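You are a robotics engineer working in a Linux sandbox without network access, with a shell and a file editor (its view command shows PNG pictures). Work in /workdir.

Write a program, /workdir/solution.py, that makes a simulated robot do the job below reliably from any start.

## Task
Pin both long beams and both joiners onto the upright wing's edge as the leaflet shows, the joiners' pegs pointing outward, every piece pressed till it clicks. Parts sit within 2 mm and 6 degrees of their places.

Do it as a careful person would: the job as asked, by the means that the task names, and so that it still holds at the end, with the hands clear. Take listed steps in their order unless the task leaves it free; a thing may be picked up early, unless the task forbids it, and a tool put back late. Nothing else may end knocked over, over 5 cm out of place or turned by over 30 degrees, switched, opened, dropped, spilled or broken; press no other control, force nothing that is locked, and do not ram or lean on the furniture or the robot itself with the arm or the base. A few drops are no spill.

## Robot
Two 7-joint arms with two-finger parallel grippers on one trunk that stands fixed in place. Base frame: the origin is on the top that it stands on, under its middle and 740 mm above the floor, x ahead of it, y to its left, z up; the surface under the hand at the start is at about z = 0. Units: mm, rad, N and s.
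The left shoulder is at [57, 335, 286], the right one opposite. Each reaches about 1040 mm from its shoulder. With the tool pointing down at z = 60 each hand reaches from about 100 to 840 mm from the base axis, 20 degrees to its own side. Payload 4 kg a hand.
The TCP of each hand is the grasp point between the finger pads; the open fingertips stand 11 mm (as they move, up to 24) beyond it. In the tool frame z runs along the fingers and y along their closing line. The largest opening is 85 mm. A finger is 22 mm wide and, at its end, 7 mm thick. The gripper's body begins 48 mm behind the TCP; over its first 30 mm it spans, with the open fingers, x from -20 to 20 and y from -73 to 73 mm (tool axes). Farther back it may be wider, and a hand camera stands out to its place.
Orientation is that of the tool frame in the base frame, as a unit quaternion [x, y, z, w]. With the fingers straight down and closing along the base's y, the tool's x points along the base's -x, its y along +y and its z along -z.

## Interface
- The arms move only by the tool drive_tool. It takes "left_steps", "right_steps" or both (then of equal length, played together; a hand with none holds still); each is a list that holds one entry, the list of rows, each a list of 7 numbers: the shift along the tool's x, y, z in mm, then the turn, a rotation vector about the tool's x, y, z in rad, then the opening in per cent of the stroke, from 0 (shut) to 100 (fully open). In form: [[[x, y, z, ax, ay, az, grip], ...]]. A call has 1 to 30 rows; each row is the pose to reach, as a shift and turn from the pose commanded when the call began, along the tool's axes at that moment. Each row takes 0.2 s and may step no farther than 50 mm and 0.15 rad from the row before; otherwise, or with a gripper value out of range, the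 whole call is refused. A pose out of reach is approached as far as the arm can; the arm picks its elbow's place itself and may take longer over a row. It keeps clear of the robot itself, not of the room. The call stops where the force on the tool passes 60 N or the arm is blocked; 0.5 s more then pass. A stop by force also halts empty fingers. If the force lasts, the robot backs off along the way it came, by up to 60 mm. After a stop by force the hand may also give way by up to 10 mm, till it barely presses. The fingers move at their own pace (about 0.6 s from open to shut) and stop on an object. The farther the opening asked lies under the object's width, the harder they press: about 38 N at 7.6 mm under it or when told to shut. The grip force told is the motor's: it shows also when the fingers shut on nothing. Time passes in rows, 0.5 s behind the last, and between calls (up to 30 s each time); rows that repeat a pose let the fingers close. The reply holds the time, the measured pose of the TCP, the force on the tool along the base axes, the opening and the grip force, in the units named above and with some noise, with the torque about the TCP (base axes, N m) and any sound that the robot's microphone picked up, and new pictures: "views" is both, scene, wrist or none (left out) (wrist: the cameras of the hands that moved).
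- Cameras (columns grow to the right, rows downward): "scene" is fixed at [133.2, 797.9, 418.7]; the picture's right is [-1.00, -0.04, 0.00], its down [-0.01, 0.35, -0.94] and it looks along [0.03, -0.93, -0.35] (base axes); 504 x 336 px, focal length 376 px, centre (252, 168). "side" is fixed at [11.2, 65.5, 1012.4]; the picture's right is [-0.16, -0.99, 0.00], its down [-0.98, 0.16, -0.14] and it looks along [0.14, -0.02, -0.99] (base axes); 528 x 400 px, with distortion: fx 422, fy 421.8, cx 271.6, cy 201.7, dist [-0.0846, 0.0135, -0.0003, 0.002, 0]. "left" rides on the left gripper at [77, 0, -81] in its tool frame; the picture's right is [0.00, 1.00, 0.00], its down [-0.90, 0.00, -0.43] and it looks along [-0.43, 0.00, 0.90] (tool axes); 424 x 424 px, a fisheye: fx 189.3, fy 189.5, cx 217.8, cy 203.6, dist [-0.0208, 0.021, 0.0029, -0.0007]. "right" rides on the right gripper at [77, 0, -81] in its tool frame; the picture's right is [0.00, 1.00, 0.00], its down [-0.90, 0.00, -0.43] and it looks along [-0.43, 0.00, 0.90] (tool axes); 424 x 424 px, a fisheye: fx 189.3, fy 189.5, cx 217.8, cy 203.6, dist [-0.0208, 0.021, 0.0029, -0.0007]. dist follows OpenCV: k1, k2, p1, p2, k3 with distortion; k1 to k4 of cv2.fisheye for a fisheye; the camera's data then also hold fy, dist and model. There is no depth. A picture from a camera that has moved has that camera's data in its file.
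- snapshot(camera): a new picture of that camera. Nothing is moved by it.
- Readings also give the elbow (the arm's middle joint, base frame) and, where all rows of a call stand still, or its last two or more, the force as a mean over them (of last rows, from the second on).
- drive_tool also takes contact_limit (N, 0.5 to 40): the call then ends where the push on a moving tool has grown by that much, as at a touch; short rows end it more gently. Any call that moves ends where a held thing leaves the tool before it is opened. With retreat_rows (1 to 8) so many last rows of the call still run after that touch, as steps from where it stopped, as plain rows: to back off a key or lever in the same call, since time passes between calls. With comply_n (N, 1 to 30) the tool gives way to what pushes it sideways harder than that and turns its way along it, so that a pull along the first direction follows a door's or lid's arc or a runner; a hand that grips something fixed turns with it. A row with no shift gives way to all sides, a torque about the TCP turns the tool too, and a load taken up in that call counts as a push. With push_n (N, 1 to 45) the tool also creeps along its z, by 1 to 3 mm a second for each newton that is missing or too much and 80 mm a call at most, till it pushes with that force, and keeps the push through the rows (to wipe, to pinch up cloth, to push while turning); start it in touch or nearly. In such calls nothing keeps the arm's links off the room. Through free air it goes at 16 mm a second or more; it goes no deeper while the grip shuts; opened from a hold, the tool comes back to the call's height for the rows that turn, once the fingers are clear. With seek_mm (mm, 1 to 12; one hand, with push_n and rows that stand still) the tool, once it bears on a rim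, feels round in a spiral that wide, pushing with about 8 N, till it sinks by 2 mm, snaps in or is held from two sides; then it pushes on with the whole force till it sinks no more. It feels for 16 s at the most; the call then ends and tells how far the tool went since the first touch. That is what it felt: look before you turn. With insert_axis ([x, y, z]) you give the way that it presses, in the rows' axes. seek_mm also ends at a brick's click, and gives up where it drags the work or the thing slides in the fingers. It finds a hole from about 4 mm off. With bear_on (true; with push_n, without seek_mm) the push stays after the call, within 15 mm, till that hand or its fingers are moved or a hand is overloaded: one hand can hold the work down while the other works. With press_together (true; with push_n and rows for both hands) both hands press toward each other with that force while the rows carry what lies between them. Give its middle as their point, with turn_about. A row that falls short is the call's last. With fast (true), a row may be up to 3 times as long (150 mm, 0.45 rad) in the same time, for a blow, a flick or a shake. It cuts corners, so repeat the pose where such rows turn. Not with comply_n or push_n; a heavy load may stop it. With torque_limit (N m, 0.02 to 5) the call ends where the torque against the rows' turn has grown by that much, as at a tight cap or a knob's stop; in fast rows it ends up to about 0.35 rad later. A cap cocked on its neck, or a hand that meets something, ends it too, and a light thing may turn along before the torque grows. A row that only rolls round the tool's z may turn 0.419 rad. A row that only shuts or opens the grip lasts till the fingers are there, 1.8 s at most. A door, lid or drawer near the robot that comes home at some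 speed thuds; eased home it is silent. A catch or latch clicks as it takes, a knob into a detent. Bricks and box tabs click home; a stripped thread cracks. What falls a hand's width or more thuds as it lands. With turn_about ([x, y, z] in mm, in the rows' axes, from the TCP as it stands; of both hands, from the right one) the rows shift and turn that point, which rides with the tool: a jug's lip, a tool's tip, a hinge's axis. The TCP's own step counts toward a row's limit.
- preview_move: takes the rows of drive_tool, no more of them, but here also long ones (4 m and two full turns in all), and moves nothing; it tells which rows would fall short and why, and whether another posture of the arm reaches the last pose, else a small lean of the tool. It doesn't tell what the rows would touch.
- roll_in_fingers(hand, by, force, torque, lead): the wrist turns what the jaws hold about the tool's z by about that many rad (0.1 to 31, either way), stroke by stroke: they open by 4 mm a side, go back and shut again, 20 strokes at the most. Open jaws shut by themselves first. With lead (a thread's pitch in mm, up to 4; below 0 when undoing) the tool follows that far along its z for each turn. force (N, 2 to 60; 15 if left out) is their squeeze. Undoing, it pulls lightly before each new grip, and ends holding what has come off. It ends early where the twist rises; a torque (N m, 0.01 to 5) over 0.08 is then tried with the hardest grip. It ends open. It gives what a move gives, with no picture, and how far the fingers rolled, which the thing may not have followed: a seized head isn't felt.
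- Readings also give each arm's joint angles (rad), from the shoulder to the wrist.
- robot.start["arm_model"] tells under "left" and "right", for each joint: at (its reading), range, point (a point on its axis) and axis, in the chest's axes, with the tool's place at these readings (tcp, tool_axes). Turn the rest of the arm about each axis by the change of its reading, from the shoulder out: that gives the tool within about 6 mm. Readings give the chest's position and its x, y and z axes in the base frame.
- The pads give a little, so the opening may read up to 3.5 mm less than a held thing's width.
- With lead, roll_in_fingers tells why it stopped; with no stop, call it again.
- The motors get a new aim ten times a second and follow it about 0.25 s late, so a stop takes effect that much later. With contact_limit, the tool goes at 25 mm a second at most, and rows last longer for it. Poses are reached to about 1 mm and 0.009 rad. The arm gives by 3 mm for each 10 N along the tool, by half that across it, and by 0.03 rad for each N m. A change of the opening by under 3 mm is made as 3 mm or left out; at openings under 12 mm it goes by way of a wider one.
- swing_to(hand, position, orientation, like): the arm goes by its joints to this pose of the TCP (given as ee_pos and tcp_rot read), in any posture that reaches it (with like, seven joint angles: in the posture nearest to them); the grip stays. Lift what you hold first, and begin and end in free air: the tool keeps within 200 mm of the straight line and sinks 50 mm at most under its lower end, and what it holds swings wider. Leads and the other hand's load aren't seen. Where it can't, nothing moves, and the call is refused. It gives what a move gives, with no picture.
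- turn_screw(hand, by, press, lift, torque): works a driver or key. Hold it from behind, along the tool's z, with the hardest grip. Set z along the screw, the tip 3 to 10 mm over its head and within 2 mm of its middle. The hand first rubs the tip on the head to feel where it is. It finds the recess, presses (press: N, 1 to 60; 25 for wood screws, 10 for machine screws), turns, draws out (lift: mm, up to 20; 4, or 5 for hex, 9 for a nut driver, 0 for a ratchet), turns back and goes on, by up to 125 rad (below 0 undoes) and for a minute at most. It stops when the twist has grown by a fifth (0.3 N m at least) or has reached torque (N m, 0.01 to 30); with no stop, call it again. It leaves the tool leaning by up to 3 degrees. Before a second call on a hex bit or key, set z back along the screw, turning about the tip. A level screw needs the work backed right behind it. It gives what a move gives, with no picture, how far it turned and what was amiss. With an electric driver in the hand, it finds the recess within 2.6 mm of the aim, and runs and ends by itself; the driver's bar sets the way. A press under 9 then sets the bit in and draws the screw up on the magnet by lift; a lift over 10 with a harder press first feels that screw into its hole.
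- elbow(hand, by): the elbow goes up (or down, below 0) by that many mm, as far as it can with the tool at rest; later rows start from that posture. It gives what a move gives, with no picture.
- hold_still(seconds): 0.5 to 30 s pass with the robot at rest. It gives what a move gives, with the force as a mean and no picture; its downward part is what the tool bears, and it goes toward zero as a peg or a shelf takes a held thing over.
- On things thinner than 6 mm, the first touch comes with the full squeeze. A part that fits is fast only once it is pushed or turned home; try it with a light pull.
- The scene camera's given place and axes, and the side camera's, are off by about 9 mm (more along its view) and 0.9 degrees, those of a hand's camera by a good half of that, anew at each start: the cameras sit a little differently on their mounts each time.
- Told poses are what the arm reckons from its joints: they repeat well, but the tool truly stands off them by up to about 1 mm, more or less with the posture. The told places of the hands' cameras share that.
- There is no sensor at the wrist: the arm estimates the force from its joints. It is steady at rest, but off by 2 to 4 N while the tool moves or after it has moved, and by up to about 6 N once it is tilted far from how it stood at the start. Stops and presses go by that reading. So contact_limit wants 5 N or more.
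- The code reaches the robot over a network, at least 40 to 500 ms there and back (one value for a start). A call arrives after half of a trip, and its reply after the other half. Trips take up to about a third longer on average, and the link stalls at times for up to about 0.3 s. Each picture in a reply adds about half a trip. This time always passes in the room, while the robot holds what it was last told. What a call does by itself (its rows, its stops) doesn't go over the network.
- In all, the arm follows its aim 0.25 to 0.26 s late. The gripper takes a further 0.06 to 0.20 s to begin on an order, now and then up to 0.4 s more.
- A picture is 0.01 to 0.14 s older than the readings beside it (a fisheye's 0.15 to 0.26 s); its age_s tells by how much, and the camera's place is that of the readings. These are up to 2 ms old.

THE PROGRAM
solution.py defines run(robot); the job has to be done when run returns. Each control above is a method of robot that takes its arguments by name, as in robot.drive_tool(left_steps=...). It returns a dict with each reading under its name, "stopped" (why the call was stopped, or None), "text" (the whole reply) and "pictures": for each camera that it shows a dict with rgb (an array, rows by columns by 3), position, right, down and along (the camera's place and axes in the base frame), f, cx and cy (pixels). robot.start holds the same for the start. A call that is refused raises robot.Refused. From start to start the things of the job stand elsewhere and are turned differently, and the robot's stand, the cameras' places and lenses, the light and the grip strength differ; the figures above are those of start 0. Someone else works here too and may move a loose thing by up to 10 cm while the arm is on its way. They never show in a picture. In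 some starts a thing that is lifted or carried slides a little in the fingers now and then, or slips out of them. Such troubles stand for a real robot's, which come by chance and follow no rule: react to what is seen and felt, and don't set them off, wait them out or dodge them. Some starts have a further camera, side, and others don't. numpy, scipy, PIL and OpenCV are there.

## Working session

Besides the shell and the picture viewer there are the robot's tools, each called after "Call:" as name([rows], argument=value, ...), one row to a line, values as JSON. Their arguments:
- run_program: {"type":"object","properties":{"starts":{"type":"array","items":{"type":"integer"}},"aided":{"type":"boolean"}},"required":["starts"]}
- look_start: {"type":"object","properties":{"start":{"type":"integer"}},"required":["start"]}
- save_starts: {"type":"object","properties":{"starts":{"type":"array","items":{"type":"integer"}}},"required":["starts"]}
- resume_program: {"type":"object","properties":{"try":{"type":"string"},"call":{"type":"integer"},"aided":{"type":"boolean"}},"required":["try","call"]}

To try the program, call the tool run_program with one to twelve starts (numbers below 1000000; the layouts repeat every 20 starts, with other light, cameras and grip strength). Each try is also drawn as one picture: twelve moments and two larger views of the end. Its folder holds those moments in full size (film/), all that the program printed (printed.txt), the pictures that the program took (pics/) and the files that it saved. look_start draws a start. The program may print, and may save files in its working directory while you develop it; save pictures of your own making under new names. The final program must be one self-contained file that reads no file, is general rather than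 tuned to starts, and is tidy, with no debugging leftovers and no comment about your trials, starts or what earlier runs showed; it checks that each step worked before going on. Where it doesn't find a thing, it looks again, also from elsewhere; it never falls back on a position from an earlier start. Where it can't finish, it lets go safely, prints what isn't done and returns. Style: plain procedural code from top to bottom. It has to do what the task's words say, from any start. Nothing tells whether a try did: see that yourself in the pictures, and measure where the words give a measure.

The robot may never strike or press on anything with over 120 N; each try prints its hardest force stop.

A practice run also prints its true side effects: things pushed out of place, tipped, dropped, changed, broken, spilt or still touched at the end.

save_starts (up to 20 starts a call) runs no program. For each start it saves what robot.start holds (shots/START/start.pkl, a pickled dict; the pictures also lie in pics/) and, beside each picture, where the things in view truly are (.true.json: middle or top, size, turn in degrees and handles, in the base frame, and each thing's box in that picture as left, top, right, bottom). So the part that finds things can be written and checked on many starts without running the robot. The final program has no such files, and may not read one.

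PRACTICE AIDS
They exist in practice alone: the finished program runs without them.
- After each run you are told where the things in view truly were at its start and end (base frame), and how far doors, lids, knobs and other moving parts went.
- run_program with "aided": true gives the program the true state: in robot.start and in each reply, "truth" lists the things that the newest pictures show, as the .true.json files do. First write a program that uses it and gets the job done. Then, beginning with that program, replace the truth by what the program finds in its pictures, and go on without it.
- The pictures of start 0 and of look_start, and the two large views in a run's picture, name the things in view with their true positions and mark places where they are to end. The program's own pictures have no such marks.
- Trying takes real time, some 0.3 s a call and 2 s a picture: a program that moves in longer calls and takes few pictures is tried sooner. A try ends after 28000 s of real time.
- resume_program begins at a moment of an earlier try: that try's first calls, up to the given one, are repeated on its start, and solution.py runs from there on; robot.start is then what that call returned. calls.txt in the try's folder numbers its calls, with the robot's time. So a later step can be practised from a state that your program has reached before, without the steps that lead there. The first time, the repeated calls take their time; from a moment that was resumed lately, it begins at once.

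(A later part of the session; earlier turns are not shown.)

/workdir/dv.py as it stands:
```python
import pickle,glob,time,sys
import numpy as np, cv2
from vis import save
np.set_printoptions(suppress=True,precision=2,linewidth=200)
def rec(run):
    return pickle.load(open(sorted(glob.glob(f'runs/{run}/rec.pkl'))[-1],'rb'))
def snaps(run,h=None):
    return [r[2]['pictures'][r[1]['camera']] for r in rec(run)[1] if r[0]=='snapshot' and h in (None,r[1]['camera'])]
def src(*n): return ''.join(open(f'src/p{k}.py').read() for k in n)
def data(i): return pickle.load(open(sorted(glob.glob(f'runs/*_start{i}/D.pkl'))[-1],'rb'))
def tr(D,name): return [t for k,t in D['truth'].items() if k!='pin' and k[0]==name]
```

```bash
cd /workdir; cat src/p5.py src/p6.py
```

```text
# ---------------------------------------------------------------- looking over the table

def find_wing(views):
    """Finds the leaflet and the wing, the latter roughly in these views and then closely."""
    foot, yaw, _ = match(views, blueness, leaflet_foot, (250, 20), np.array([430, 0, 6.]), (130, 260), about(-90, 45, 1.5), 3.)
    S['place']['leaflet'] = match(views, blueness, leaflet_foot, (250, 20), foot, 8, about(yaw, 2.5, 0.25), 1.)[:2]
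    for attempt in range(3):
        middle, yaw, _ = match(views, blueness, bar(183, 9, 10), (102, 15), np.array([240, 0, WING_TOP]), (150, 250), about(-90, 45, 2), 1.5)
        S['place']['wing'] = middle - 4 * heading(yaw), yaw
        close = [look_at('left', middle + along * heading(yaw), (0, 0, 115), side=yaw) for along in (-48, 40)]
        close = [view for view in close if view]
        if close:
            middle, yaw, score = match(close, darkness, hole_row(WING_HOLES, 8.5, range(7)), (73, 4), S['place']['wing'][0], (8, 12), about(yaw, 3, 0.25), 0.25)
            dbg('wing', middle, yaw, score)
            if score > 0.5:
                S['place']['wing'] = middle, yaw
                return
        del S['place']['wing']
        views = [view for view, _ in zip(overviews('left', [np.array([250., 100 * attempt - 50, 0])]), range(4))]
    raise Trouble('the wing is not to be found')


def find_tray(name, views, reach=130):
    """Finds a tray in these views, near its last place or else within reach of the first camera."""
    shade, pattern, size, level = TRAYS[name]
    score = 0.
    if name in S['place']:
        middle, yaw = S['place'][name]
        middle, yaw, score = match(views, shade, pattern, size, middle, 8, about(yaw, 4, 0.5), 0.5)
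    if score < 0.7:
        yaws = about(S['place']['wing'][1], 180 if name == 'pin tray' else 60, 3)
        middle, yaw, score = match(views, shade, pattern, size, np.r_[views[0]['p'][:2], level], reach, yaws, size[1] / 29)
    if score > 0.6:
        S['place'][name] = match(views, shade, pattern, size, middle, 3, about(yaw, 2, 0.2), size[1] / 145)[:2]
    dbg(name, S['place'].get(name), round(score, 2), truth(name, 0))


def check_tray(hand, near):
    """Looks again where the tray beside this point stands, since a finger may have shifted it."""
    for name in TRAYS:
        if name in S['place'] and np.linalg.norm(S['place'][name][0] - near) < 150:
            find_tray(name, [look_at(hand, S['place'][name][0], (0, 0, 160), opening=12) or look(hand)])


def footprint(kind, middle, axis):
    """Points under a pin, just above what it lies on."""
    return np.r_[middle[:2], ground(middle) + 1] + np.linspace(-0.5, 0.5, 13)[:, None] * LENGTH[kind] * axis * [1, 1, 0]


def is_pin(kind, middle, axis, score, least):
    """Whether the fit is good enough, and a pin could rest like that: on the things found so far, not in them."""
    lowest = middle[2] - abs(axis[2]) * LENGTH[kind] / 2 - RADIUS * np.hypot(*axis[:2])
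    return (score > least + 0.13 * abs(axis[2]) and clearance(middle + 5 * UP, loose=False) > -1.5
            and -4.5 < lowest < ground(footprint(kind, middle, axis)).max() + 7)


def neighbours(views, middle):
    """The other pins near the one at `middle`: for each its kind, its middle and its axis."""
    found, known = [], [middle]
    for _, kind, place in [spot for view in views for spot in spot_pins(view)]:
        if np.linalg.norm(place - middle) < 50 and all(np.linalg.norm((place - other)[:2]) > 4.5 for other in known):
            at, axis, score = fit_pin(views, kind, place, STANCES[:1])
            if is_pin(kind, at, axis, score, 0.62) and all(np.linalg.norm(at - other) > 4.5 for other in [middle] + [pin[1] for pin in found]):
                found.append((kind, at, axis))
            known.append(place)
    dbg('others', [(kind, at.round()) for kind, at, _ in found], [t[1] for t in truth('pin', -9) if 4 < np.linalg.norm(t[1] - middle) < 50])
    return sorted(found, key=lambda pin: np.linalg.norm(pin[1] - middle))


def measure_pin(hand, kind, near):
    """Looks closely at a pin from three sides. Gives its middle, its axis and its neighbours, or None if there is no such pin."""
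    near, S['loose'] = near * [1, 1, 0] + 5 * UP, []
    for attempt in range(2):
        views = [look_at(hand, near, offset, opening=12) for offset in ((-20, -28, 132), (36, 0, 132), (-20, 28, 132))]
        views = [view for view in views if view]
        if len(views) < 2:
            return None
        middle, axis, score = fit_pin(views, kind, near)
        dbg('pin', kind, middle.round(1), axis.round(2), round(score, 2), [t[1:] for t in truth('pin', -9) if np.linalg.norm(t[1] - middle) < 6])
        if is_pin(kind, middle, axis, score, 0.78 if S['attempt'] < 2 else 0.72):
            break
        again = [place for _, sort, place in spot_pins(views[-1]) if sort == kind and 3 < np.linalg.norm(place - near) < 110]
        if attempt or not again:
            return None
        near = min(again, key=lambda place: np.linalg.norm(place - near))
    floor = ground(middle)
    gap = clearance(footprint(kind, middle, axis)).min()
    if abs(axis[2]) < (0.45 if gap > 3 else 0.3 if gap > -0.7 else 0.13) and abs(middle[2] - floor - 2.8) < 2.5:
        middle, axis = np.r_[middle[:2], floor + 2.8], unit(axis * [1, 1, 0])
    others = neighbours(views, middle)
    S['loose'] = fence(middle) + [((at, azimuth(along)), [(0, 0, LENGTH[sort] / 2, 2.6, at[2] + 3)]) for sort, at, along in others]
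    return middle, axis, others


def toward_long_end(hand, middle, axis):
    """The axis of a long pin, pointing from the collar to the farther end."""
    evidence = 0.
    for count, side in enumerate(azimuth(axis) + np.array([90, 70, -90, -70, 40])):
        view = look_at(hand, middle, (29, 0, 44), -45, side if count != 1 else azimuth(S['aim'][hand][1][:, 0]) + 20)
        if view:
            evidence += collar_side(view, middle, axis)
            dbg('collar', round(evidence, 3), np.linalg.norm(view['p'] - middle).round())
        if count and abs(evidence) > 0.3:
            break
    return -axis if evidence > 0 else axis


# ---------------------------------------------------------------- gripping pins

def spread_of(kind, slant):
    """How broad a piece is between the fingers, where `slant` is the cosine between it and their closing line."""
    return LENGTH[kind] * slant + THICKNESS[kind] * np.sqrt(max(0, 1 - slant ** 2))


def risks(kind, middle, axis, R, places, opening):
    """For a grip at each of these places: how likely it is to meet something or to miss the pin."""
    length, slant = LENGTH[kind], abs(axis @ R[:, 1])
    spread = spread_of(kind, slant)
    landing, closing = (clearance(places[:, None] + finger_points(opening, shut) @ R.T - 0.3 * UP).reshape(len(places), -1, 2).min(1)
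                        for shut in (opening, spread * (slant > 0.93)))
    gap = (closing - np.clip(landing - closing, 0, 1.2)).min(1)       # a finger that closes toward a wall needs more room
    pin = (middle + np.array([-1, 0, 1])[:, None] * axis * (length / 2 if slant > 0.2 else length / 2 - 7.2) - places[:, None]) @ R
    deeper = 5 * (abs(R[2, 0]) - R[2, 2] - 1)       # a leaning finger sinks by its rounded corner
    cover = np.minimum(11 - np.abs(pin[..., 0]), 2 * (TIP - 0.6 + deeper - pin[..., 2])).min(1)
    play = (opening - spread) / 2 - np.abs(pin[:, 1, 1])
    return np.exp(-np.clip([gap - 9 * (gap < -0.2), play, cover], -9, 9) / 0.6)


def end_grips(kind, middle, axes):
    """Upright grips that take in the collar and leave one end standing out for the other hand."""
    for axis in axes:
        R = facing(azimuth(axis))
        p = (middle - axis * (11 + STANDS_OUT[kind] - LENGTH[kind] / 2)) * [1, 1, 0] + (ground(middle) + TIP + 0.4) * UP
        places = p + np.array([0, 0.7, -0.7, 1.4, -1.4])[:, None] * R[:, 1]
        risk = risks(kind, middle, axis, R, places, 12.)[:2].sum(0) + 9 * (abs(axis[2]) > 0.1)
        yield risk.min(), places[risk.argmin()], R, 12.


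def any_grips(kind, middle, axis, pitch):
    """The best grips for each heading of the hand at this pitch, across the pin, on its ends or aslant."""
    sides = [*(azimuth(axis) + np.arange(0, 180, 10)), grain(middle), grain(middle) + 90]
    for side in sides + [side + 180 for side in sides]:
        R = facing(side, pitch)
        slant = abs(axis @ R[:, 1])
        spread = spread_of(kind, slant)
        corner = R @ [-11 * np.sign(pitch), 0, TIP]
        reach = np.arange(-21, 21.5, 1. if abs(pitch) < 15 else 2.)
        places = np.array([middle * [1, 1, 0] + (floor + 0.4) * UP - corner + x * heading(side) + y * R[:, 1]
                           for floor in (0, 5, 8.5, 19, 38) if 1 < middle[2] - floor < 9 + 8 * abs(axis[2]) for x in reach for y in (0, 1, -1)])
        for opening in (spread + 6.5, spread + 3.5) if len(places) else ():
            risk = risks(kind, middle, axis, R, places, opening).sum(0)
            awkward = 0.1 * slant + 1.2 * slant ** 2 * (1 - slant ** 2) + abs(pitch) / 400
            yield risk.min() + awkward, places[risk.argmin()], R, opening


def can_take(hand, p, R, opening):
    return is_free(body_points(opening), p, R, 6) and all(posture(hand, p + UP * z, R) is not None for z in (0, 50))


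def usable(hand, grips, worst, failed):
    """Those of the grips that the arm can take, the safest first. Grips like the failed ones count as risky."""
    grips = [(risk + sum(np.exp(20 * (abs(R[:, 1] @ Q[:, 1]) - 1)) for Q in failed), p, R, opening) for risk, p, R, opening in grips]
    for risk, p, R, opening in sorted(grips, key=lambda grip: grip[0]):
        if risk < worst and can_take(hand, p, R, opening):
            dbg('grip risk %.2f side %.0f pitch %.0f open %.0f' % (risk, azimuth(R[:, 0]), np.degrees(np.arcsin(R[2, 0])), opening), p.round(1))
            yield p, R, opening


def loose_grips(hand, kind, middle, axis, failed, allowed):
    grips = []
    for pitches, worst in (((0,), 0.2), ((20, -20), 0.35), ((10, -10, 40, -40), allowed)):
        grips += [grip for pitch in pitches for grip in any_grips(kind, middle, axis, pitch)]
        yield from usable(hand, grips, worst, failed)


def approach(hand, grips):
    """Goes to just above the first of these grips that it can get to, and gives that one."""
    for p, R, opening in islice(grips, 5):
        if go(hand, p + 28 * UP, R, opening) and travel(hand, p + 16 * UP, R):
            return p, R
    return None


def lower(hand, depth, step=1.5, limit=6):
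    """Lowers the tool by this much or until it touches. Tells whether it touched."""
    return not shift(hand, -depth * UP, step=step, rest=0, contact_limit=limit)


def feel_down(hand, p, R):
    """From 16 mm above p, feels for the surface under it and stays just clear of that. Tells whether the way was free."""
    wait(0.5)
    touched = lower(hand, 12, 4) or lower(hand, 9)
    height = pose(hand)[0][2]
    dbg('touch', touched, (pose(hand)[0] - p).round(1))
    if height > p[2] + 1.3:
        return False
    move(hand, np.r_[p[:2], max(height + 0.4, p[2] - 2)], R)
    return True


def grip_at(hand, kind, p, R):
    """Shuts the fingers just above the surface under a grip, and lifts if they hold a pin alone."""
    if feel_down(hand, p, R):
        if clearance(p + finger_points(width(hand), 0) @ R.T, loose=False).min() < -0.2:
            set_fingers(hand, LENGTH[kind] - 3.5)       # a grip on the ends, past a wall that must not be pinched
            if width(hand) > LENGTH[kind] - 1.8:
                set_fingers(hand, 0)
        else:
            set_fingers(hand, 0)
        if holds(hand) and not (3.8 < width(hand) < THICKNESS[kind] + 2.4 or 10.6 < width(hand) < LENGTH[kind] + 1.5):
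            dbg('odd width', width(hand))
            set_fingers(hand, width(hand) + 3)
    S['loose'] = []
    move(hand, p + 32 * UP, R, step=8)
    retake_aim(hand)
    dbg('width', width(hand))
    return holds(hand)


def sweeps(kind, middle, axis, stances):
    """Ways to push a cornered pin with the shut fingertips to where the fingers have room.

    Each stance tells how the hand is turned from the way of the push, and its pitch."""
    under, fingers, yaw = footprint(kind, middle, axis), finger_points(0, 0), grain(middle)
    spans = np.array([np.outer(np.arange(-12, 13, 6), heading(yaw + turned)) for turned in (0, 90)])
    ahead, heights = np.arange(2, 31, 2.), np.arange(0.4, 4.5, 0.5)
    for side in yaw + np.arange(0, 360, 15):
        d, across = heading(side), heading(side + 90)
        track = under[6] + ahead[:, None] * d
        blocked = np.logical_or.accumulate(clearance(track) < min(4, clearance(under[6]) - 0.3))
        cramped = 13 - np.minimum(clearance(track[:, None, None] + spans).min(2).max(1), 13)
        outcome = cramped / 5 + ahead / 100 + 99 * (blocked | (ahead < 10))
        for R in [facing(side + turned, pitch) for turned, pitch in stances if outcome.min() < 5]:
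            points = fingers @ R.T
            nose = points[points[:, 2] < points[:, 2].min() + 2.5] @ np.column_stack([d, across, UP])
            tip = nose[:, 0].max() * d + nose[:, 1].mean() * across + nose[:, 2].min() * UP
            for aside in (0, -3, 3, -6, 6):
                faced = np.abs((under - middle) @ across - aside) < np.ptp(nose[:, 1]) / 2 + 1
                edge = under[6] - UP + (((under - middle) @ d).min(where=faced, initial=0) - THICKNESS[kind] / 2 - 1.6) * d + aside * across
                starts = edge - tip + heights[:, None] * UP
                landing = np.exp(-np.maximum(clearance(starts[:, None] + points - 0.3 * UP).min(1), -9) / 0.6) + (heights / 3.5) ** 2
                p = starts[landing.argmin()]
                if landing.min() < 5 and faced.any():
                    passing = np.minimum.accumulate(clearance(p + ahead[:, None, None] * d + points - 0.3 * UP, loose=False).min(1))
                    risk = landing.min() + np.exp(-np.maximum(passing, -9) / 0.6) + outcome + abs(aside) / 30 + abs(R[2, 0]) / 3
                    yield risk.min(), p, R, ahead[risk.argmin()] * d


def sweep(hand, kind, middle, axis, tried):
    """Pushes a cornered pin out, if possible not the way tried before. Gives the push."""
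    plain, leaning = [(0, 0), (180, 0), (0, -20), (180, 20)], [(turned, 35) for turned in range(0, 360, 30)]
    for stances in plain, leaning:
        plans = [(risk + sum(np.exp(8 * (unit(push) @ unit(other) - 1)) for other in tried), p, R, push)
                 for risk, p, R, push in sweeps(kind, middle, axis, stances)]
        for risk, p, R, push in sorted(plans, key=lambda plan: plan[0]):
            if risk < 5 and can_take(hand, p, R, 0) and can_take(hand, p + push, R, 0) and approach(hand, [(p, R, 0.)]):
                dbg('sweep %.2f side %.0f pitch %.0f' % (risk, azimuth(R[:, 0]), np.degrees(np.arcsin(R[2, 0]))), p.round(1), push.round(1))
                if feel_down(hand, p, R):
                    shift(hand, push, step=1.5, contact_limit=6)
                shift(hand, 30 * UP, step=6)
                retake_aim(hand)
                return push
    return None


def lay_down(hand, taker, pitch=0., roll=0., above=1.2):
    """Lays what the hand holds on a bare part of the table, where and as the taking hand can grip it. Gives that place."""
    here, side = pose(hand)[0], azimuth(pose(hand)[1][:, 0])
    spots = np.array([(x, y, 1.) for x in range(120, 480, 15) for y in range(-420, 421, 15)])
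    shoulder = S['arm'][taker]['point'][1]
    size = np.abs(S['load'][hand][:, 0]).max(initial=0) / 2
    merit = np.minimum(np.minimum(clearance(spots), clearance(spots + 85 * UP) - 55), 50 + size)
    merit -= 0.07 * np.linalg.norm(spots - here, axis=1) + 99 * (np.abs(np.linalg.norm((spots - shoulder)[:, :2], axis=1) - 510) > 125)
    for place in S['seen']:
        merit -= 2 * np.maximum(0, 50 + size - np.linalg.norm(spots - place, axis=1))
    for spot in spots[np.argsort(-merit)[:300:3]]:
        for turned in side + np.array(sorted(range(-160, 181, 20), key=abs)):
            R = facing(turned, pitch, roll)
            p = np.r_[(spot - R @ [0, 0, TIP])[:2], -(hand_points(hand) @ R[2]).min()]
            crosswise = abs(np.sin(np.radians(turned + 90 * (width(hand) > 10) - azimuth(spot - shoulder))))
            if (crosswise > 0.5 and is_free(hand_points(hand, 20), p + 12 * UP, R, 6) and posture(hand, p, R) is not None
                    and go(hand, p + 40 * UP, R)):
                wait(0.5)
                if not lower(hand, 20, 5):
                    lower(hand, 27)
                move(hand, np.r_[p[:2], pose(hand)[0][2] + above])
                set_fingers(hand, width(hand) + 6)
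                move(hand, p + 50 * UP, step=8)
                retake_aim(hand)
                dbg('laid', spot)
                return spot
    raise Trouble('there is no room to lay a part down')


def lay_flat(hand, taker, axis, R):
    """Lays down a small piece that had this axis when the hand took it with the axes R. Gives its new place."""
    along = R.T @ axis
    pitch = np.degrees(np.arctan(along[2] / along[0]) if abs(axis[2]) > 0.2 and abs(along[1]) < 0.5 else np.arcsin(R[2, 0]))
    return lay_down(hand, taker, np.clip(pitch, -40, 40))


def clear_away(hand, kind, near):
    """Moves a pin that is in the way to the bare table, if it is easily gripped."""
    pin = measure_pin(hand, kind, near)
    grip = pin and approach(hand, loose_grips(hand, kind, *pin[:2], [], 0.8))
    if grip and grip_at(hand, kind, *grip):
        S['seen'].append(lay_flat(hand, 'right', pin[1], grip[1]))


def take_pin(hand, kind, near):
    """Takes the pin lying there by the end that is to go in, first moving it to where the right hand can do that."""
    failed, pushes, cleared, boldness = [], [], [], 0
    for attempt in range(14):
        pin = measure_pin(hand, kind, near)
        if pin is None:
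            break
        near, axis, others = pin
        others = [(sort, at) for sort, at, _ in others if all(np.linalg.norm(at - place) > 5 for place in cleared)]
        axes = [axis, -axis] if hand == 'right' else []
        if kind == 'long' and any(usable(hand, end_grips(kind, near, axes), 0.3, failed)):
            axes = [toward_long_end(hand, near, axis)]
        final = approach(hand, usable(hand, end_grips(kind, near, axes), 0.3, failed))
        grip = final or approach(hand, loose_grips(hand, kind, near, axis, failed, 0.5 if others else 1.5 + boldness))
        if grip and grip_at(hand, kind, *grip):
            if final and (kind == 'short' or width(hand) > 5.4):
                return True
            near, failed = lay_flat(hand, 'right', axis, grip[1]), []
            if hand == 'left':
                raise Trouble('a pin keeps lying out of reach of the right hand')
            continue
        if grip:
            failed.append(grip[1])
        elif others:
            cleared.append(others[0][1])
            clear_away(hand, *others[0])
        elif (push := sweep(hand, kind, near, axis, pushes)) is not None:
            near, pushes, boldness = near + 0.7 * push, pushes + [push], boldness + 0.6
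        elif boldness < 30:
            boldness = 30
        else:
            break
        S['loose'] = []
        check_tray(hand, near)
    S['loose'] = []
    return False


def fetch_pin(kind):
    """Looks for a pin of this kind until the right hand has one. The left hand helps where the right one finds none."""
    wing = S['place']['wing']
    middle = S['place']['pin tray'][0] if 'pin tray' in S['place'] else wing[0] - 240 * heading(wing[1])
    for hand in ('right', 'left') if S['attempt'] else ('right',):
        call(hand)
        tried = []
        for view in overviews(hand, [middle + offset for offset in ([0, 0, 0], [70, -50, 0], [-50, -50, 0], [20, 70, 0])], 12):
            if np.linalg.norm((view['p'] - middle)[:2]) < 5 or 'pin tray' not in S['place']:
                find_tray('pin tray', [view])
            spots = sorted(spot_pins(view), key=lambda spot: -spot[0])
            S['seen'] = [place for place in S['seen'] if np.linalg.norm((place - view['p'])[:2]) > 120] + [place for _, _, place in spots]
            for contrast, sort, place in spots:
                if sort == kind and contrast > 0.52 - 0.06 * (S['attempt'] % 2) and all(np.linalg.norm(place - other) > 8 for other in tried):
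                    tried.append(place)
                    if take_pin(hand, kind, place):
                        return
                    break
    raise Trouble('no %s pin is to be found' % kind)


# ---------------------------------------------------------------- passing a pin from hand to hand

def meeting_poses():
    """The right hand's pose, the left hand's axes, and its places at the right fingertips and before the right camera."""
    R = frame([-0.35, 0.707, -0.61], np.array([0.35, 0.707, 0.61]))
    Q = frame(-R[:, 0], -R[:, 1])
    for z in (75, 110, 150, 200, 280):
        for x, y in ((260, 220), (240, 260), (240, 180), (230, 300)):
            p = np.array([x, y, z]) - R @ [11, 0, 21.3]
            meet, show = p + R @ [11 + TIP, 0, 21.3], p + R @ (S['eye']['right'] + [TIP, 0, 75])
            if all(is_free(hand_points(hand, 20), at, axes, 12) and posture(hand, at, axes) is not None
                   for hand, axes, at in (('right', R, p), ('left', Q, meet), ('left', Q, show))):
                return p, R, Q, meet, show
    raise Trouble('there is no room to pass a pin')


def pass_pin():
    """Gives the pin from the right hand to the left one, which feels its way up to the right fingers."""
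    p, R, Q, meet, show = meeting_poses()
    if not (go('right', p, R) and swing('left', posture('left', show + 160 * UP, Q)) and travel('left', show, Q, 14)
            and travel('left', meet - 25 * Q[:, 2], Q) and travel('left', meet - 14 * Q[:, 2], Q)):
        raise Trouble('the hands cannot get together')
    wait(0.5)
    move('left', meet + 8 * Q[:, 2], Q, step=2, rest=0, contact_limit=5)
    dbg('meet', ((pose('left')[0] - meet) @ Q).round(1))
    shift('left', -0.6 * Q[:, 2])
    set_fingers('left', 0)
    dbg('both', width('left'), width('right'))
    set_fingers('right' if 4 < width('left') < 7 else 'left', 14)
    move('left', meet - 25 * Q[:, 2], Q, step=8)
    if not (travel('left', show, Q) and holds('left')):
        raise Trouble('the left hand does not get the pin')


def finger_edges(a, b):
    beyond, step = np.abs(np.hypot(np.maximum(a + 4.8, 0), np.maximum(np.abs(b) - 6, 0)) - 5), np.abs(a + 6.9)
    return (beyond < 0.4) | (step < 0.4) & (np.abs(b) < 7), (a > -11) & (beyond < 2) & (np.abs(b) > 4.5) | (step < 2.5) & (np.abs(b) < 5)


def pin_end(a, b):
    return (a < 0) & (np.abs(b) < RADIUS), (a > -8) & (a < 4) & (np.abs(b) < 6)


def pin_in_hand(kind):
    """Sees with the right camera how the left hand holds the pin: its tip and axis in the tool's axes."""
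    views = []
    for aside in (-6, 12):
        shift('left', aside * S['aim']['left'][1][:, 0])
        view = look('right')
        p, R = pose('left')
        views.append(seen_from(view, p, R[:, [2, 0, 1]] * [1, -1, -1]))
    finger = match(views, edginess, finger_edges, (14, 14), np.array([TIP + 0.5, 0, 6]), (2.5, 3.5), [0.], 0.1)[0]
    tip, yaw, score = match(views, coolness, pin_end, (8, 6), finger * [1, 1, 0] + [LENGTH[kind] - 7, 0, 0], 10, about(0, 30, 3), 0.2)
    tip, yaw, score = match(views, coolness, pin_end, (8, 6), tip, 1, about(yaw, 3, 0.5), 0.1)
    dbg('in hand', (finger - [TIP, 0, 0]).round(1)[:2], 0, (tip - finger).round(1)[:2], yaw, round(score, 2), width('left'))
    out, aside = (tip - finger)[:2]
    if not (holds('left') and score > 0.7 and out > 8.3 and abs(yaw) < 15):
        raise Trouble('the pin sits badly in the left hand')
    return np.array([-aside, 0, TIP + out]), np.array([-heading(yaw)[1], 0, heading(yaw)[0]])
```

```bash
cd /workdir; cat src/p7.py src/p8.py src/dev.py
```

```text
# ---------------------------------------------------------------- beams and joiners

LEVELS = [(z, 0) for z in (20., 12.5, 8., 16., 46.)]    # the height of its top on its ribs, in its tray, on the table, on the holder
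SLOPES = [(z, tilt) for tilt in range(-28, 29, 4) for z in np.arange(8 + 0.9 * abs(tilt), 52, 3)]
LOOKS = {                   # holes up, on its side, peg up: the shade, the pattern, its size, its depth, the least score
    'beam': {'up': (darkness, BEAM_FACES, (72, 4), 0, 0.62), 'side': (paleness, bar(119, 7.8, 4), (64, 8), 1, 0.7)},
    'joiner': {'up': (redness, joiner_top, (15, 6), 2, 0.76), 'side': (redness, joiner_side, (15, 6), 3, 0.82),
               'end': (redness, joiner_end, (8, 8), 3, 0.84)}}


def part_axes(yaw, tilt=0.):
    return turn(np.radians(yaw) * UP) @ turn([0, np.radians(tilt), 0])


def match_part(kind, stance, views, near, yaw, reach, turns, res, levels):
    """The best fit of a beam or joiner at these heights and tilts, rather one that rests on what is known to be there.

    Gives by how much it beats the least score, the middle of its top, its yaw and its tilt."""
    shade, pattern, size, below, least = LOOKS[kind][stance]
    fits = []
    for z, tilt in levels:
        origin, A = np.r_[near[:2], z], part_axes(yaw, tilt)
        middle, turned, score = match([seen_from(view, origin, A) for view in views], shade, pattern, size, -below * UP, reach, turns, res)
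        middle = origin + A @ (middle + below * UP)
        under = ground(middle + np.outer(np.linspace(-1, 1, 61) * (LENGTH[kind] / 2 - 7), heading(yaw + turned))).max()
        fits.append((score - least - 0.04 * (tilt != 0 or abs(z - PITCH - under) > 1), middle, yaw + turned, tilt))
    dbg('fits', stance, [round(float(fit[0] + least), 2) for fit in fits[:5]], len(fits))
    return max(fits, key=lambda fit: fit[0])


def spot_part(kind, view, near, reach, tried=()):
    """The rough place and yaw of what looks most like a beam or joiner there, away from the places tried. Or None."""
    view = uncovered(view)
    if 'beam tray' not in S['place'] or np.linalg.norm((view['p'] - S['place']['beam tray'][0])[:2]) < 100:
        find_tray('beam tray', [view])
    for place in tried:
        view['clear'] &= np.linalg.norm(on_level(view, PIXELS, place[2]) - place, axis=-1) > 18
    for stance in ('up', 'side'):
        turns = about(0, 90, 1.5) if kind == 'beam' else about(0, 180, 10)
        margin, place, yaw, _ = match_part(kind, stance, [view], near, -90, reach, turns, 1., LEVELS)
        dbg('rough', place.round(1), yaw, round(margin, 2))
        if margin > -0.12:
            return place, yaw
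    return None


def fit_part(kind, stance, views, near, yaw):
    """The close fit of a beam or joiner in this stance, as match_part gives it."""
    reach, turns = ((36, 20), about(0, 16, 1)) if kind == 'beam' else (20, about(0, 180, 4))
    fit = match_part(kind, stance, views, near, yaw, reach, turns, 0.5, LEVELS)
    if kind == 'beam' and fit[0] < 0.1:
        fit = max(fit, match_part(kind, stance, views, near, yaw, 16, about(0, 4, 1), 0.7, SLOPES), key=lambda fit: fit[0])
    margin, middle, turned, tilt = match_part(kind, stance, views, *fit[1:3], 1, about(0, 4, 0.2), 0.1, [(fit[1][2], fit[3])])
    mouth, peg = (level_picture(views, middle + along * heading(turned) - 2 * UP, (1, 1), 0.5)[0][..., 0].mean() for along in (0, 7))
    dbg(kind, middle.round(1), round(turned, 1), tilt, round(margin, 2), stance, round(mouth / peg, 2), [t for t in truth(kind, 0) if np.linalg.norm(t[1] - middle) < 25])
    if kind == 'joiner' and stance != 'end' and (mouth < 0.72 * peg) != (stance == 'up'):
        margin = min(margin, -0.03)
    return margin, middle, turned, tilt


def measure_part(hand, kind, near, yaw, again=True):
    """The beam or joiner lying there: the middle of its top, its axes and its stance. Or None."""
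    views = [look_at(hand, np.r_[near[:2], max(near[2], 20)], (0, aside, 115), side=yaw, opening=16) for aside in (-22, 22)]
    if None in views:
        return None
    fits = []
    for stance in LOOKS[kind]:
        fits.append(fit_part(kind, stance, views, near, yaw))
        if fits[-1][0] > -0.02:
            break
    margin, middle, turned, tilt = max(fits, key=lambda fit: fit[0])
    if again and margin > -0.2 and np.linalg.norm(middle - near) > 14:
        return measure_part(hand, kind, middle, turned, False)
    if margin <= -0.02:
        return None
    if kind == 'joiner' and stance == 'up' and middle[2] != LEVELS[0][0]:
        if S['upturned']:           # it clicks only one way up, so it is rolled on like one that lies on its side
            return middle, part_axes(turned), 'side'
        return middle + 0.6 * UP, part_axes(turned, 10), stance     # off its cradle it leans on its peg
    return middle, part_axes(turned, tilt), stance


def part_grips(kind, middle, A, stance, alongs, leans, failed):
    """Grips on a beam or joiner, so many mm from its middle and leaning by so much. Those near the failed ones count as risky."""
    rolled = kind == 'joiner' and stance != 'up'    # that one is held near the fingers' rear corners,
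    ends = rolled and stance == 'side'              # and this one by its ends, if possible always the same way round
    for along, lean, flip in product(alongs, leans, (0, 180)):
        R, opening = A @ facing(flip + 90 * ends, lean), 23. if ends else 16.
        pitch = np.degrees(np.arcsin(R[2, 0]))
        point = middle + A @ (heading(flip) * along + [4.2 * ends, 0, -min(6.5, 7.2 - abs(pitch) / 10)])
        p = point - R @ [-7.5 if rolled else np.clip(-pitch, -5, 5), 0, TIP]
        gap = clearance(p + finger_points(opening, 0) @ R.T - 0.2 * UP).min()
        risk = np.exp(-max(gap, -9) / 0.6) + sum(np.exp(-np.linalg.norm(p - place) / 12) for place, _ in failed)
        yield risk + abs(lean) / 200 + abs(along) / 400 + ends * flip / 900, p, R, opening


def grip_part(hand, kind, middle, A, p, R):
    """Shuts the fingers at a grip on a beam or joiner, and lifts if they hold that alone. Keeps how they hold it."""
    opening = width(hand)
    if kind == 'beam' and A[:, 0] @ R[:, 0] < 0:
        A = A @ turn(np.pi * UP)
    wait(0.5)
    if lower(hand, 16, 3):
        move(hand, np.r_[p[:2], pose(hand)[0][2] + 1])
    S['hold'] = A.T @ (S['aim'][hand][0] - middle), A.T @ R
    S['load'][hand] = (middle + np.outer(np.linspace(-1, 1, 13) * (60 if kind == 'beam' else 12), A[:, 0]) - PITCH * A[:, 2] - p) @ R
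    if pose(hand)[0][2] < p[2] + 4:
        wait(0.5)
        set_fingers(hand, 0)
        if abs(width(hand) - (opening - 8)) > 1.8:
            dbg('odd width', width(hand))
            set_fingers(hand, opening)
    move(hand, p + 30 * UP, R, step=8)
    retake_aim(hand)
    dbg('width', width(hand))
    return holds(hand)


def lay_upright(hand, kind, stance):
    """Lays the beam or joiner in the hand on the bare table, tipping it over unless its holes point up. Gives its new place."""
    if stance == 'up':
        return lay_down(hand, 'left', pitch=np.degrees(np.arcsin(S['hold'][1][2, 0])))
    if kind == 'joiner':
        S['upturned'] = False
        return lay_down(hand, 'left', pitch=58)
    S['tips'] += 1
    return lay_down(hand, 'left', roll=40, above=8 + 5 * (S['tips'] % 4))


def free_joiner(hand, middle, A, failed, pushes):
    """Gets a cornered joiner out, by any grip or else by a push. Gives its new place, or None if there is no way."""
    centre, axis = middle + A @ [4.2, 0, -4], unit(A[:, 0] * [1, 1, 0])
    S['loose'] = fence(centre)
    grip = approach(hand, loose_grips(hand, 'joiner', centre, axis, [R for _, R in failed], 1.5 + len(pushes)))
    if grip:
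        failed.append(grip)
        return lay_flat(hand, 'left', axis, grip[1]) if grip_at(hand, 'joiner', *grip) else middle
    pushes.append(sweep(hand, 'joiner', centre, axis, pushes))
    S['loose'] = []
    return None if pushes[-1] is None else middle


def take_part(hand, kind, spot, along):
    """Takes the beam or joiner spotted there `along` mm from its middle, first moving it to where the left hand can do that."""
    failed, pushes, misses = [], [], 0
    for attempt in range(12):
        part, near = measure_part(hand, kind, *spot), spot[0]
        misses += part is None
        if part:
            near, A, stance = part
            ready = stance == 'up' and hand == 'left' and (kind == 'joiner' or abs(A[2, 0]) < 0.01)
            final = ready and approach(hand, usable(hand, part_grips(kind, *part, [along], (0, 6, -6, 12, -12), failed), 0.3, []))
            alongs = range(-50, 51, 10) if kind == 'beam' else [0]
            grip = final or approach(hand, usable(hand, part_grips(kind, *part, alongs, (0, 12, -12, 25, -25), failed), 0.6, []))
            if grip and grip_part(hand, kind, near, A, *grip):
                if final:
                    return True
                near, failed = lay_upright(hand, kind, stance), []
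                if hand == 'right':
                    raise Trouble('a %s keeps lying out of reach of the left hand' % kind)
            elif grip:
                failed.append(grip)
            else:
                near = free_joiner(hand, near, A, failed, pushes) if kind == 'joiner' else None
        view = near is not None and misses < 2 and look_at(hand, near * [1, 1, 0], (0, 0, 230), opening=16)
        spot = view and spot_part(kind, view, near, 100)
        if not spot:
            break
    return False


def fetch_part(kind, along):
    """Looks for a beam or joiner until the left hand has one. The right hand helps where the left one finds none."""
    wing = S['place']['wing']
    middle = S['place']['beam tray'][0] if 'beam tray' in S['place'] else wing[0] + 260 * heading(wing[1])
    for hand in ('left', 'right') if S['attempt'] else ('left',):
        call(hand)
        tried = []
        for view in overviews(hand, [middle + offset for offset in ([0, 0, 0], [0, 50, 0], [60, 80, 0])], 16):
            spot = spot_part(kind, view, view['p'], 130, tried)
            if spot:
                tried.append(spot[0])
                if take_part(hand, kind, spot, along):
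                    return
    raise Trouble('no %s is to be found' % kind)


# ---------------------------------------------------------------- the work on the wing's edge

def hole(k, level=0):
    """The mouth of hole k on the wing's edge, or of the same hole so many beams higher."""
    middle, yaw = S['place']['wing']
    return middle + (k - 8.5) * PITCH * heading(yaw) + level * PITCH * UP


def holes_of(*kinds):
    """The holes where the pieces of these kinds have been set."""
    return [k for _, kind, k, _ in S['done'] if kind in kinds]


def by_long_pin(views, pin, yaw):
    """A row of holes looks alike when it is shifted: the shift that brings this place onto the blue pin."""
    shifts = np.outer(range(-4, 5), PITCH * heading(yaw))
    blue = [blueness(level_picture(views, pin + by, (2, 2), 0.5)[0]).mean() for by in shifts]
    dbg('blue', np.round(blue, 2))
    return shifts[np.argmax(blue)] * (max(blue) > blue[4] + 0.2)


def measure_edge():
    """Measures where the edge stands now, by the holes of the wing or of the topmost beam."""
    call('left')
    level = len(holes_of('beam'))
    k = holes_of('beam')[-1] if level else 8.5
    pattern = BEAM_FACES if level else hole_row([k for k in WING_HOLES if k not in holes_of('long', 'short')], 8.5, range(7))
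    for higher in (0, 0, 50, 0):
        before, yaw = hole(k, level), S['place']['wing'][1]
        views = [look_at('left', hole(k + more, level), (0, 0, 146 + higher), side=yaw) for more in (5, -5)]
        if None in views:
            break
        near = match(views, darkness, pattern, (73, 4), before, 5, about(yaw, 2, 0.5), 0.5)
        far = match(views, darkness, pattern, (73, 4), before, 110, about(yaw, 20, 1), 0.5)
        middle, yaw, score = far if far[2] > near[2] + 0.15 else near
        if S['done']:
            middle = middle + by_long_pin(views, middle - k * PITCH * heading(yaw) + (1.7 - level) * PITCH * UP, yaw)
        middle, yaw, score = match(views, darkness, pattern, (73, 4), middle, 1, about(yaw, 0.8, 0.1), 0.1)
        dbg('edge', (middle - before).round(1), (middle - (k - 8.5) * PITCH * heading(yaw)).round(1), round(yaw, 1), round(score, 2), round(near[2], 2), round(far[2], 2))
        if score > 0.42:
            S['place']['wing'] = middle - (k - 8.5) * PITCH * heading(yaw) - level * PITCH * UP, yaw
            if np.linalg.norm(middle - before) < 6:
                return
    raise Trouble('the edge of the wing is not to be found')


SEARCH = [(0, 0), (0.9, 0), (-0.9, 0), (0, 0.8), (0, -0.8), (1.8, 0), (-1.8, 0), (0.9, 0.8), (-0.9, -0.8), (0.9, -0.8), (-0.9, 0.8)]


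def press(p, clicks):
    """Presses toward the pose p in small steps until there is a new click: gently while the part has not begun to sink."""
    first = pose('left')[0][2]
    for _ in range(30):
        stuck = pose('left')[0][2] > max(p[2] + 3, first - 0.5)
        if S['clicks'] > clicks or force('left')[2] > (11.5 if stuck else 30) or not holds('left'):
            break
        shift('left', -0.8 * UP)
    dbg('pushed', (S['aim']['left'][0] - p).round(1)[2], (pose('left')[0] - p).round(1), force('left'), width('left'))


def ease_off(by):
    """Takes the pressure off, opens the left hand a little and lifts it by so much."""
    here = np.r_[S['aim']['left'][0][:2], pose('left')[0][2]]
    move('left', here - 0.5 * UP)
    set_fingers('left', width('left') + 8)
    move('left', here + by * UP, step=8)
    retake_aim('left')


def feel_home(p, R, free, pin):
    """Lowers the part at one place after another until it goes in, and presses. Tells whether it clicked."""
    clicks, inside = S['clicks'], p[2] + (7.3 if pin else 6.4)      # a first touch lower than this is not on the rim
    for offset in SEARCH:
        above = p + R[:, :2] @ offset + (free + 4) * UP
        if not ((offset != (0, 0) or go('left', above + 12 * UP, R)) and travel('left', above, R) and holds('left')):
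            break
        wait(1.)
        lower('left', free + 4)
        height = pose('left')[0][2]
        dbg('down', offset, (pose('left')[0] - p).round(1), force('left'), width('left'))
        if height < inside:
            press(p, clicks)
        deep = pose('left')[0][2] < p[2] + 2
        if pin and deep and S['clicks'] == clicks and force('left')[2] > 20:
            ease_off(2.5)           # the pin has slid back between the fingers: takes it higher up
            set_fingers('left', 0)
            press(p, clicks)
        if S['clicks'] > clicks:
            return True
        inside = max(inside, min(height, p[2] + PITCH + 2) - 1.3)
        move('left', above, R, step=6)
        if deep:
            return False
    raise Trouble('a part does not go in')


def put_on(p, R, free, pin=False):
    """Brings what the left hand holds home to the pose p, the last `free` mm in its hole or on its pins.

    Tells whether it clicked there. A part that slips out and stays in its place is taken off again."""
    clicks, breadth, load = S['clicks'], width('left'), S['load']['left']
    try:
        return feel_home(p, R, free, pin)
    except Trouble:
        lost = S['clicks'] == clicks and not holds('left') and np.linalg.norm(pose('left')[0] - p) < 50
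        if lost and set_fingers('left', 30) and travel('left', p + 28 * UP, R):
            wait(0.5)
            lower('left', 25.5, 3)
            set_fingers('left', 0)
            dbg('regain', width('left'), breadth)
            if abs(width('left') - breadth - pin) > 1 + pin:
                set_fingers('left', 16)
            S['load']['left'] = load
            move('left', p + 32 * UP, R, step=6)
        raise


def set_pin(kind, k, level):
    """Presses a pin into hole k over so many beams."""
    fetch_pin(kind)
    pass_pin()
    tip, axis = pin_in_hand(kind)
    S['load']['left'] = tip[None]
    measure_edge()
    R = facing(S['place']['wing'][1]) @ frame(axis, np.array([1., 0, 0])).T
    put_on(hole(k, level - 1) - R @ tip, R, 8, pin=True)


def set_part(middle, yaw, level):
    """Presses the beam or joiner in the left hand home: the middle of its top to this place, turned to this yaw."""
    (offset, Q), A = S['hold'], part_axes(yaw)
    return put_on(middle + A @ offset, A @ Q, 16 - 8 * level)


def set_beam(kind, k, level):
    """Presses a beam onto the pins with its middle over hole k, the lower one held between its first two pins."""
    measure_edge()
    fetch_part(kind, 0 if level else -3 * PITCH)
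    set_part(hole(k, level + 1), S['place']['wing'][1], level)


def joiner_turn():
    """Sees by how many degrees the joiner's round end has turned between the fingers of the left hand."""
    view = look('left')
    (p, R), (offset, Q) = view['tool'], S['hold']
    view = seen_from(dict(view, clear=np.ones((424, 424), bool)), p - R @ Q.T @ offset, R @ Q.T)
    tip, _, score = match([view], deep_red, peg_end, (5, 5), np.array([12.5, 0, -4]), 4, [0.], 0.1)
    turned = np.degrees(tip[1] / 11.2)
    dbg('joiner turn', tip.round(1), round(turned, 1), round(score, 2), [round((t[2] - azimuth((R @ Q.T)[:, 0]) + 90) % 180 - 90) for t in truth('joiner', 25) if t[1][2] < 100])
    return turned if score > 0.7 and abs(turned) > 3 else 0.


def set_joiner(kind, k, level):
    """Presses a joiner onto the pin in hole k, its peg pointing away from the wing's middle."""
    measure_edge()
    fetch_part(kind, 0)
    if not set_part(hole(k, level + 1), S['place']['wing'][1] + 180 * (k < 8.5) - joiner_turn(), level):
        S['upturned'] = True


# ---------------------------------------------------------------- the job

LEAFLET = [     # each piece: its name, its kind, its hole counted from the wing's left end, the beams under it
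    ('the left long pin', 'long', 0, 0),
    ('the right long pin', 'long', 17, 0),
    ('the short pin left of the notch', 'short', 6, 0),
    ('the short pin right of the notch', 'short', 11, 0),
    ('the lower beam', 'beam', 7, 0),
    ('the right joiner', 'joiner', 17, 0),
    ('the left short pin in the lower beam', 'short', 3, 1),
    ('the right short pin in the lower beam', 'short', 14, 1),
    ('the upper beam', 'beam', 10, 1),
    ('the left joiner', 'joiner', 0, 1)]
SETTERS = {'long': set_pin, 'short': set_pin, 'beam': set_beam, 'joiner': set_joiner}


def get_ready():
    """Measures both hand cameras and finds the wing."""
    for hand in HANDS:
        move(hand, np.r_[pose(hand)[0][:2], 400])
    if not (swing('right', PARK) and swing('left', READY + [0, 0, 0, 0, 0, 0, 1.5])):
        raise Trouble('the arms cannot get ready')
    find_wing(calibrate('left'))
    call('right')
    find_tray('beam tray', [uncovered(view) for view in calibrate('right')], (200, 500))


def empty_hands(kind):
    """Lays a part of this kind down if a hand still holds one."""
    S['loose'] = []
    if holds('left') and holds('right'):
        set_fingers('left', 14)
    for hand in filter(holds, HANDS):
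        call(hand)
        lay_down(hand, 'right' if kind in STANDS_OUT else 'left', 35 * (kind in STANDS_OUT and hand == 'left'))


def fit(kind, k, level):
    """Sets one piece, beginning anew when something goes wrong, until it has clicked."""
    clicks = S['clicks']
    for S['attempt'] in range(10):
        try:
            empty_hands(kind)
            SETTERS[kind](kind, k, level)
            reason = Trouble('a part does not click')
        except Trouble as trouble:
            reason = trouble
            dbg('TROUBLE', trouble)
        if S['clicks'] > clicks:
            return ease_off(30)
    raise reason


def run(robot):
    begin(robot)
    try:
        get_ready()
        for piece in LEAFLET:
            ck('===== %s' % piece[0])
            fit(*piece[1:])
            S['done'].append(piece)
        print('All ten pieces have clicked home.')
    except (Trouble, robot.Refused) as trouble:
        print('Stopped, since %s. Not done: %s.' % (trouble, ', '.join(piece[0] for piece in LEAFLET[len(S['done']):])))
    try:
        if 'wing' in S['place']:
            empty_hands(LEAFLET[min(len(S['done']), 9)][1])
            for hand in HANDS:
                step_aside(hand)
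    except (Trouble, robot.Refused) as trouble:
        print('The hands are not clear, since %s.' % trouble)


import pickle as _pk, builtins as _bi, traceback as _tb
def dbg(*a):
    with open('log.txt', 'a') as f: _bi.print(*a, file=f)
def print(*a):
    dbg('##', *a); _bi.print(*a)
class _Proxy:
    def __init__(s, r): s._r = r; s.start = r.start; s.Refused = r.Refused; s.rec = []; s.n = 0
    def __getattr__(s, name):
        def call(**kw):
            try: rep = getattr(s._r, name)(**kw)
            except s._r.Refused as e:
                s.rec.append((name, kw, str(e))); dbg(len(s.rec), name, 'REFUSED', str(e)[:200]); raise
            s.rec.append((name, kw, rep))
            if name == 'snapshot':
                dbg(len(s.rec), 'snap', kw['camera'])
                for h in HANDS:
                    p, R = pose(h)
                    for t in rep.get('truth', []):
                        d = R.T @ (t['centre'] - p)
                        if holds(h) and np.linalg.norm(d - [0, 0, TIP]) < (40 if 'beam' in t['name'] else 20) and t['size'][0] < 125:
                            dbg('held', h[0], t['name'], d.round(1), t['yaw'], t['tilt'])
                return rep
            if name == 'preview_move': return rep
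            h = kw.get('hand') or ('left' if 'left_steps' in kw else 'right')
            tx = [l for l in rep['text'].split('\n') if not l.startswith(('left_', 'right_', 'chest', 'time', 'left joints', 'right joints'))]
            rows = kw.get(h + '_steps', [[]])[0]
            opt = {k: v for k, v in kw.items() if k in ('push_n', 'seek_mm', 'contact_limit', 'comply_n')}
            dbg(len(s.rec), name[:2] + h[0].upper(), '%.0f' % rep['time'], len(rows), rep[h + '_ee_pos'], 'F', rep[h + '_wrist_force'], 'w', rep[h + '_gripper_width'],
                'q', np.round(rep[h + '_joint angles'], 1).tolist() if len(rows) > 6 or name != 'drive_tool' else '', opt or '', '|'.join(t[:140] for t in tx))
            return rep
        return call
_run = run
def run(robot):
    p = _Proxy(robot)
    try: _run(p)
    except Exception:
        dbg(_tb.format_exc()); raise
    finally: _pk.dump((dict(robot.start), p.rec), open('rec.pkl', 'wb'))
def ck(name):
    r = S['robot']; n = len(r.rec) + S.get('n0', 0)
    _pk.dump(({k: v for k, v in S.items() if k not in ('robot', 'pics', 'collars', 'views')}, n), open('ck_%d.pkl' % n, 'wb'))
    dbg('CK', name, n)
def restore(robot, run, n):
    d, n = _pk.load(open('/workdir/runs/%s/ck_%d.pkl' % (run, n), 'rb'))
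    S.clear(); S.update(d); S.update(robot=robot, n0=n, pics=[])
def truth(name='', above=60):
    return [(t['name'], t['centre'], t['yaw'], t['tilt']) for t in S.get('truth', []) if name in t['name'] and t['centre'][2] > above and 'leaflet' not in t['name']]
def dbg_truth(reply): S['truth'] = reply.get('truth', [])
```

```bash
cd /workdir; cat tmp/t_g.py; cat ex23.py; cat tmp/e.py; cat tmp/ld.py; cat lg.sh; grep -v "^[0-9]* \(dr\|ho\|snap\)" runs/046_start307/log.txt | cut -c1-220 | tail -30
```

```text
exec(open('tmp/ld.py').read())
r=load('045_start307',100); S['reply']=r[327][2] if 'left_ee_pos' in r[327][2] else r[326][2]
def dbg(*a): print(*a)
for kind,m,ax in (('long',[240.9,68.8,2.8],[0,1,0]),('long',[242.2,74.4,2.8],[0.14,0.99,0]),('short',[241,20,2.8],[0,1,0]),('short',[159.3,100,2.8],[0,1,0]),('short',[226,20,10.8],[0,1,0]),('short',[232,20,10.8],[1,0,0]),('short',[208,20,40.8],[0,1,0]),('short',[214,20,40.8],[1,0,0])):
    print(kind,m,ax); t=time.time()
    for hand in HANDS: list(islice(loose_grips(hand,kind,np.array(m),np.array(ax,float),[],31.5),2))


def run(robot):
    restore(robot, '045_start307', 66)
    S['reply'] = dict(S['reply']); S.update(n0=0)
    note(robot.hold_still(seconds=0.5))
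    S['aim'] = {h: pose(h) for h in HANDS}; S['grip'] = {h: width(h) / 0.85 for h in HANDS}
    S['attempt'] = 2
    ok = take_pin('right', 'long', np.array([241., 69, 3]))
    print(ok)
from tmp.ed import *
import re
def rep(f,a,b):
    s=open(f).read(); assert s.count(a)==1,(f,a,s.count(a)); open(f,'w').write(s.replace(a,b))
def func(f,name,new):
    s=open(f).read(); m=re.search(r'^def %s\(.*?(?=^\S|\Z)'%name,s[:],re.S|re.M)
    i=s.index('def %s('%name); m=re.search(r'\n\n\n(?=\S)|\n*\Z',s[i:]); open(f,'w').write(s[:i]+new.strip('\n')+s[i+m.start():])
import sys; sys.path.insert(0,'.')
from dv import *
import pickle, time, glob
exec(src(0,1,2,3,4,5,6,7))
def dbg(*a): pass
def truth(*a): return []
def load(run,ck=None):
    f=sorted(glob.glob('runs/%s/ck_*.pkl'%run),key=lambda s:int(s.split('_')[-1][:-4]))
    f=[x for x in f if ck is None or int(x.split('_')[-1][:-4])<=ck][-1]
    S.clear(); S.update(pickle.load(open(f,'rb'))[0]); S['loose']=[]
    return rec(run)[1]
def vw(r,n):
    while r[n-1][0]!='snapshot': n-=1
    h=r[n-1][1]['camera']; pic=r[n-1][2]['pictures'][h]; rep=r[n-2][2]
    p=np.array(rep[h+'_ee_pos']); R=Rotation.from_quat(rep[h+'_tcp_rot']).as_matrix()
    v=view_of(dict(pic,position=p+R@CAMERA,clear=clear_part(rep[h+'_gripper_width']),tool=(p,R)),S['mount'][h]); v['truth']=r[n-1][2].get('truth',[]); v['n']=n
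    return v
#!/bin/bash
# notes of a run, each with the number of the call before it
awk '/^[0-9]+ (dr|sw|ho|el|snap)/{n=$1; if ($0 ~ /short by|REFUSED|stopped by|blocked|heard|left the/) {l=$0; sub(/ F \[.*\] w/," w",l); sub(/q \[[^]]*\]/,"",l); print substr(l,1,170)}; next}{print n": "$0}' runs/$1/log.txt | sed "s/np.float64//g; s/  */ /g; s/\.0\b//g; s/'long pin', /L/g; s/'short pin', /S/g; s/'long beam', /B/g; s/'joiner', /J/g; s/, /,/g"
pin long [241.1  69.    4.1] [ 0.    0.99 -0.11] 0.93 [([241.0, 69.0, 3.0], -179.0, 93)]
others [] []
pin long [240.8  69.    2.9] [-0.    1.   -0.02] 0.93 [([241.0, 69.0, 3.0], -179.0, 93)]
others [] []
grip risk 12.68 side 0 pitch -10 open 30 [253.2  69.   26.2]
touch True [ 0.2  0.2 -1.3]
Traceback (most recent call last):
  File "solution.py", line 1760, in run
    try: _run(p)
         ~~~~^^^
  File "solution.py", line 1722, in run
    ok = take_pin('right', 'long', np.array([241., 69, 3]))
  File "solution.py", line 1190, in take_pin
    if grip and grip_at(hand, kind, *grip):
                ~~~~~~~^^^^^^^^^^^^^^^^^^^
  File "solution.py", line 1080, in grip_at
    move(hand, p + 32 * UP, R, step=8)
    ~~~~^^^^^^^^^^^^^^^^^^^^^^^^^^^^^^
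  File "solution.py", line 206, in move
    return drive(hand, path(p0, R0, p, R, step), opening, rest, **options)
  File "solution.py", line 183, in drive
    note(S['robot'].drive_tool(**{hand + '_steps': [rows]}, **options))
    ~~~~^^^^^^^^^^^^^^^^^^^^^^^^^^^^^^^^^^^^^^^^^^^^^^^^^^^^^^^^^^^^^^^
  File "solution.py", line 148, in note
    raise Trouble('a part has slipped from the fingers')
<run_path>.Trouble: a part has slipped from the fingers
```

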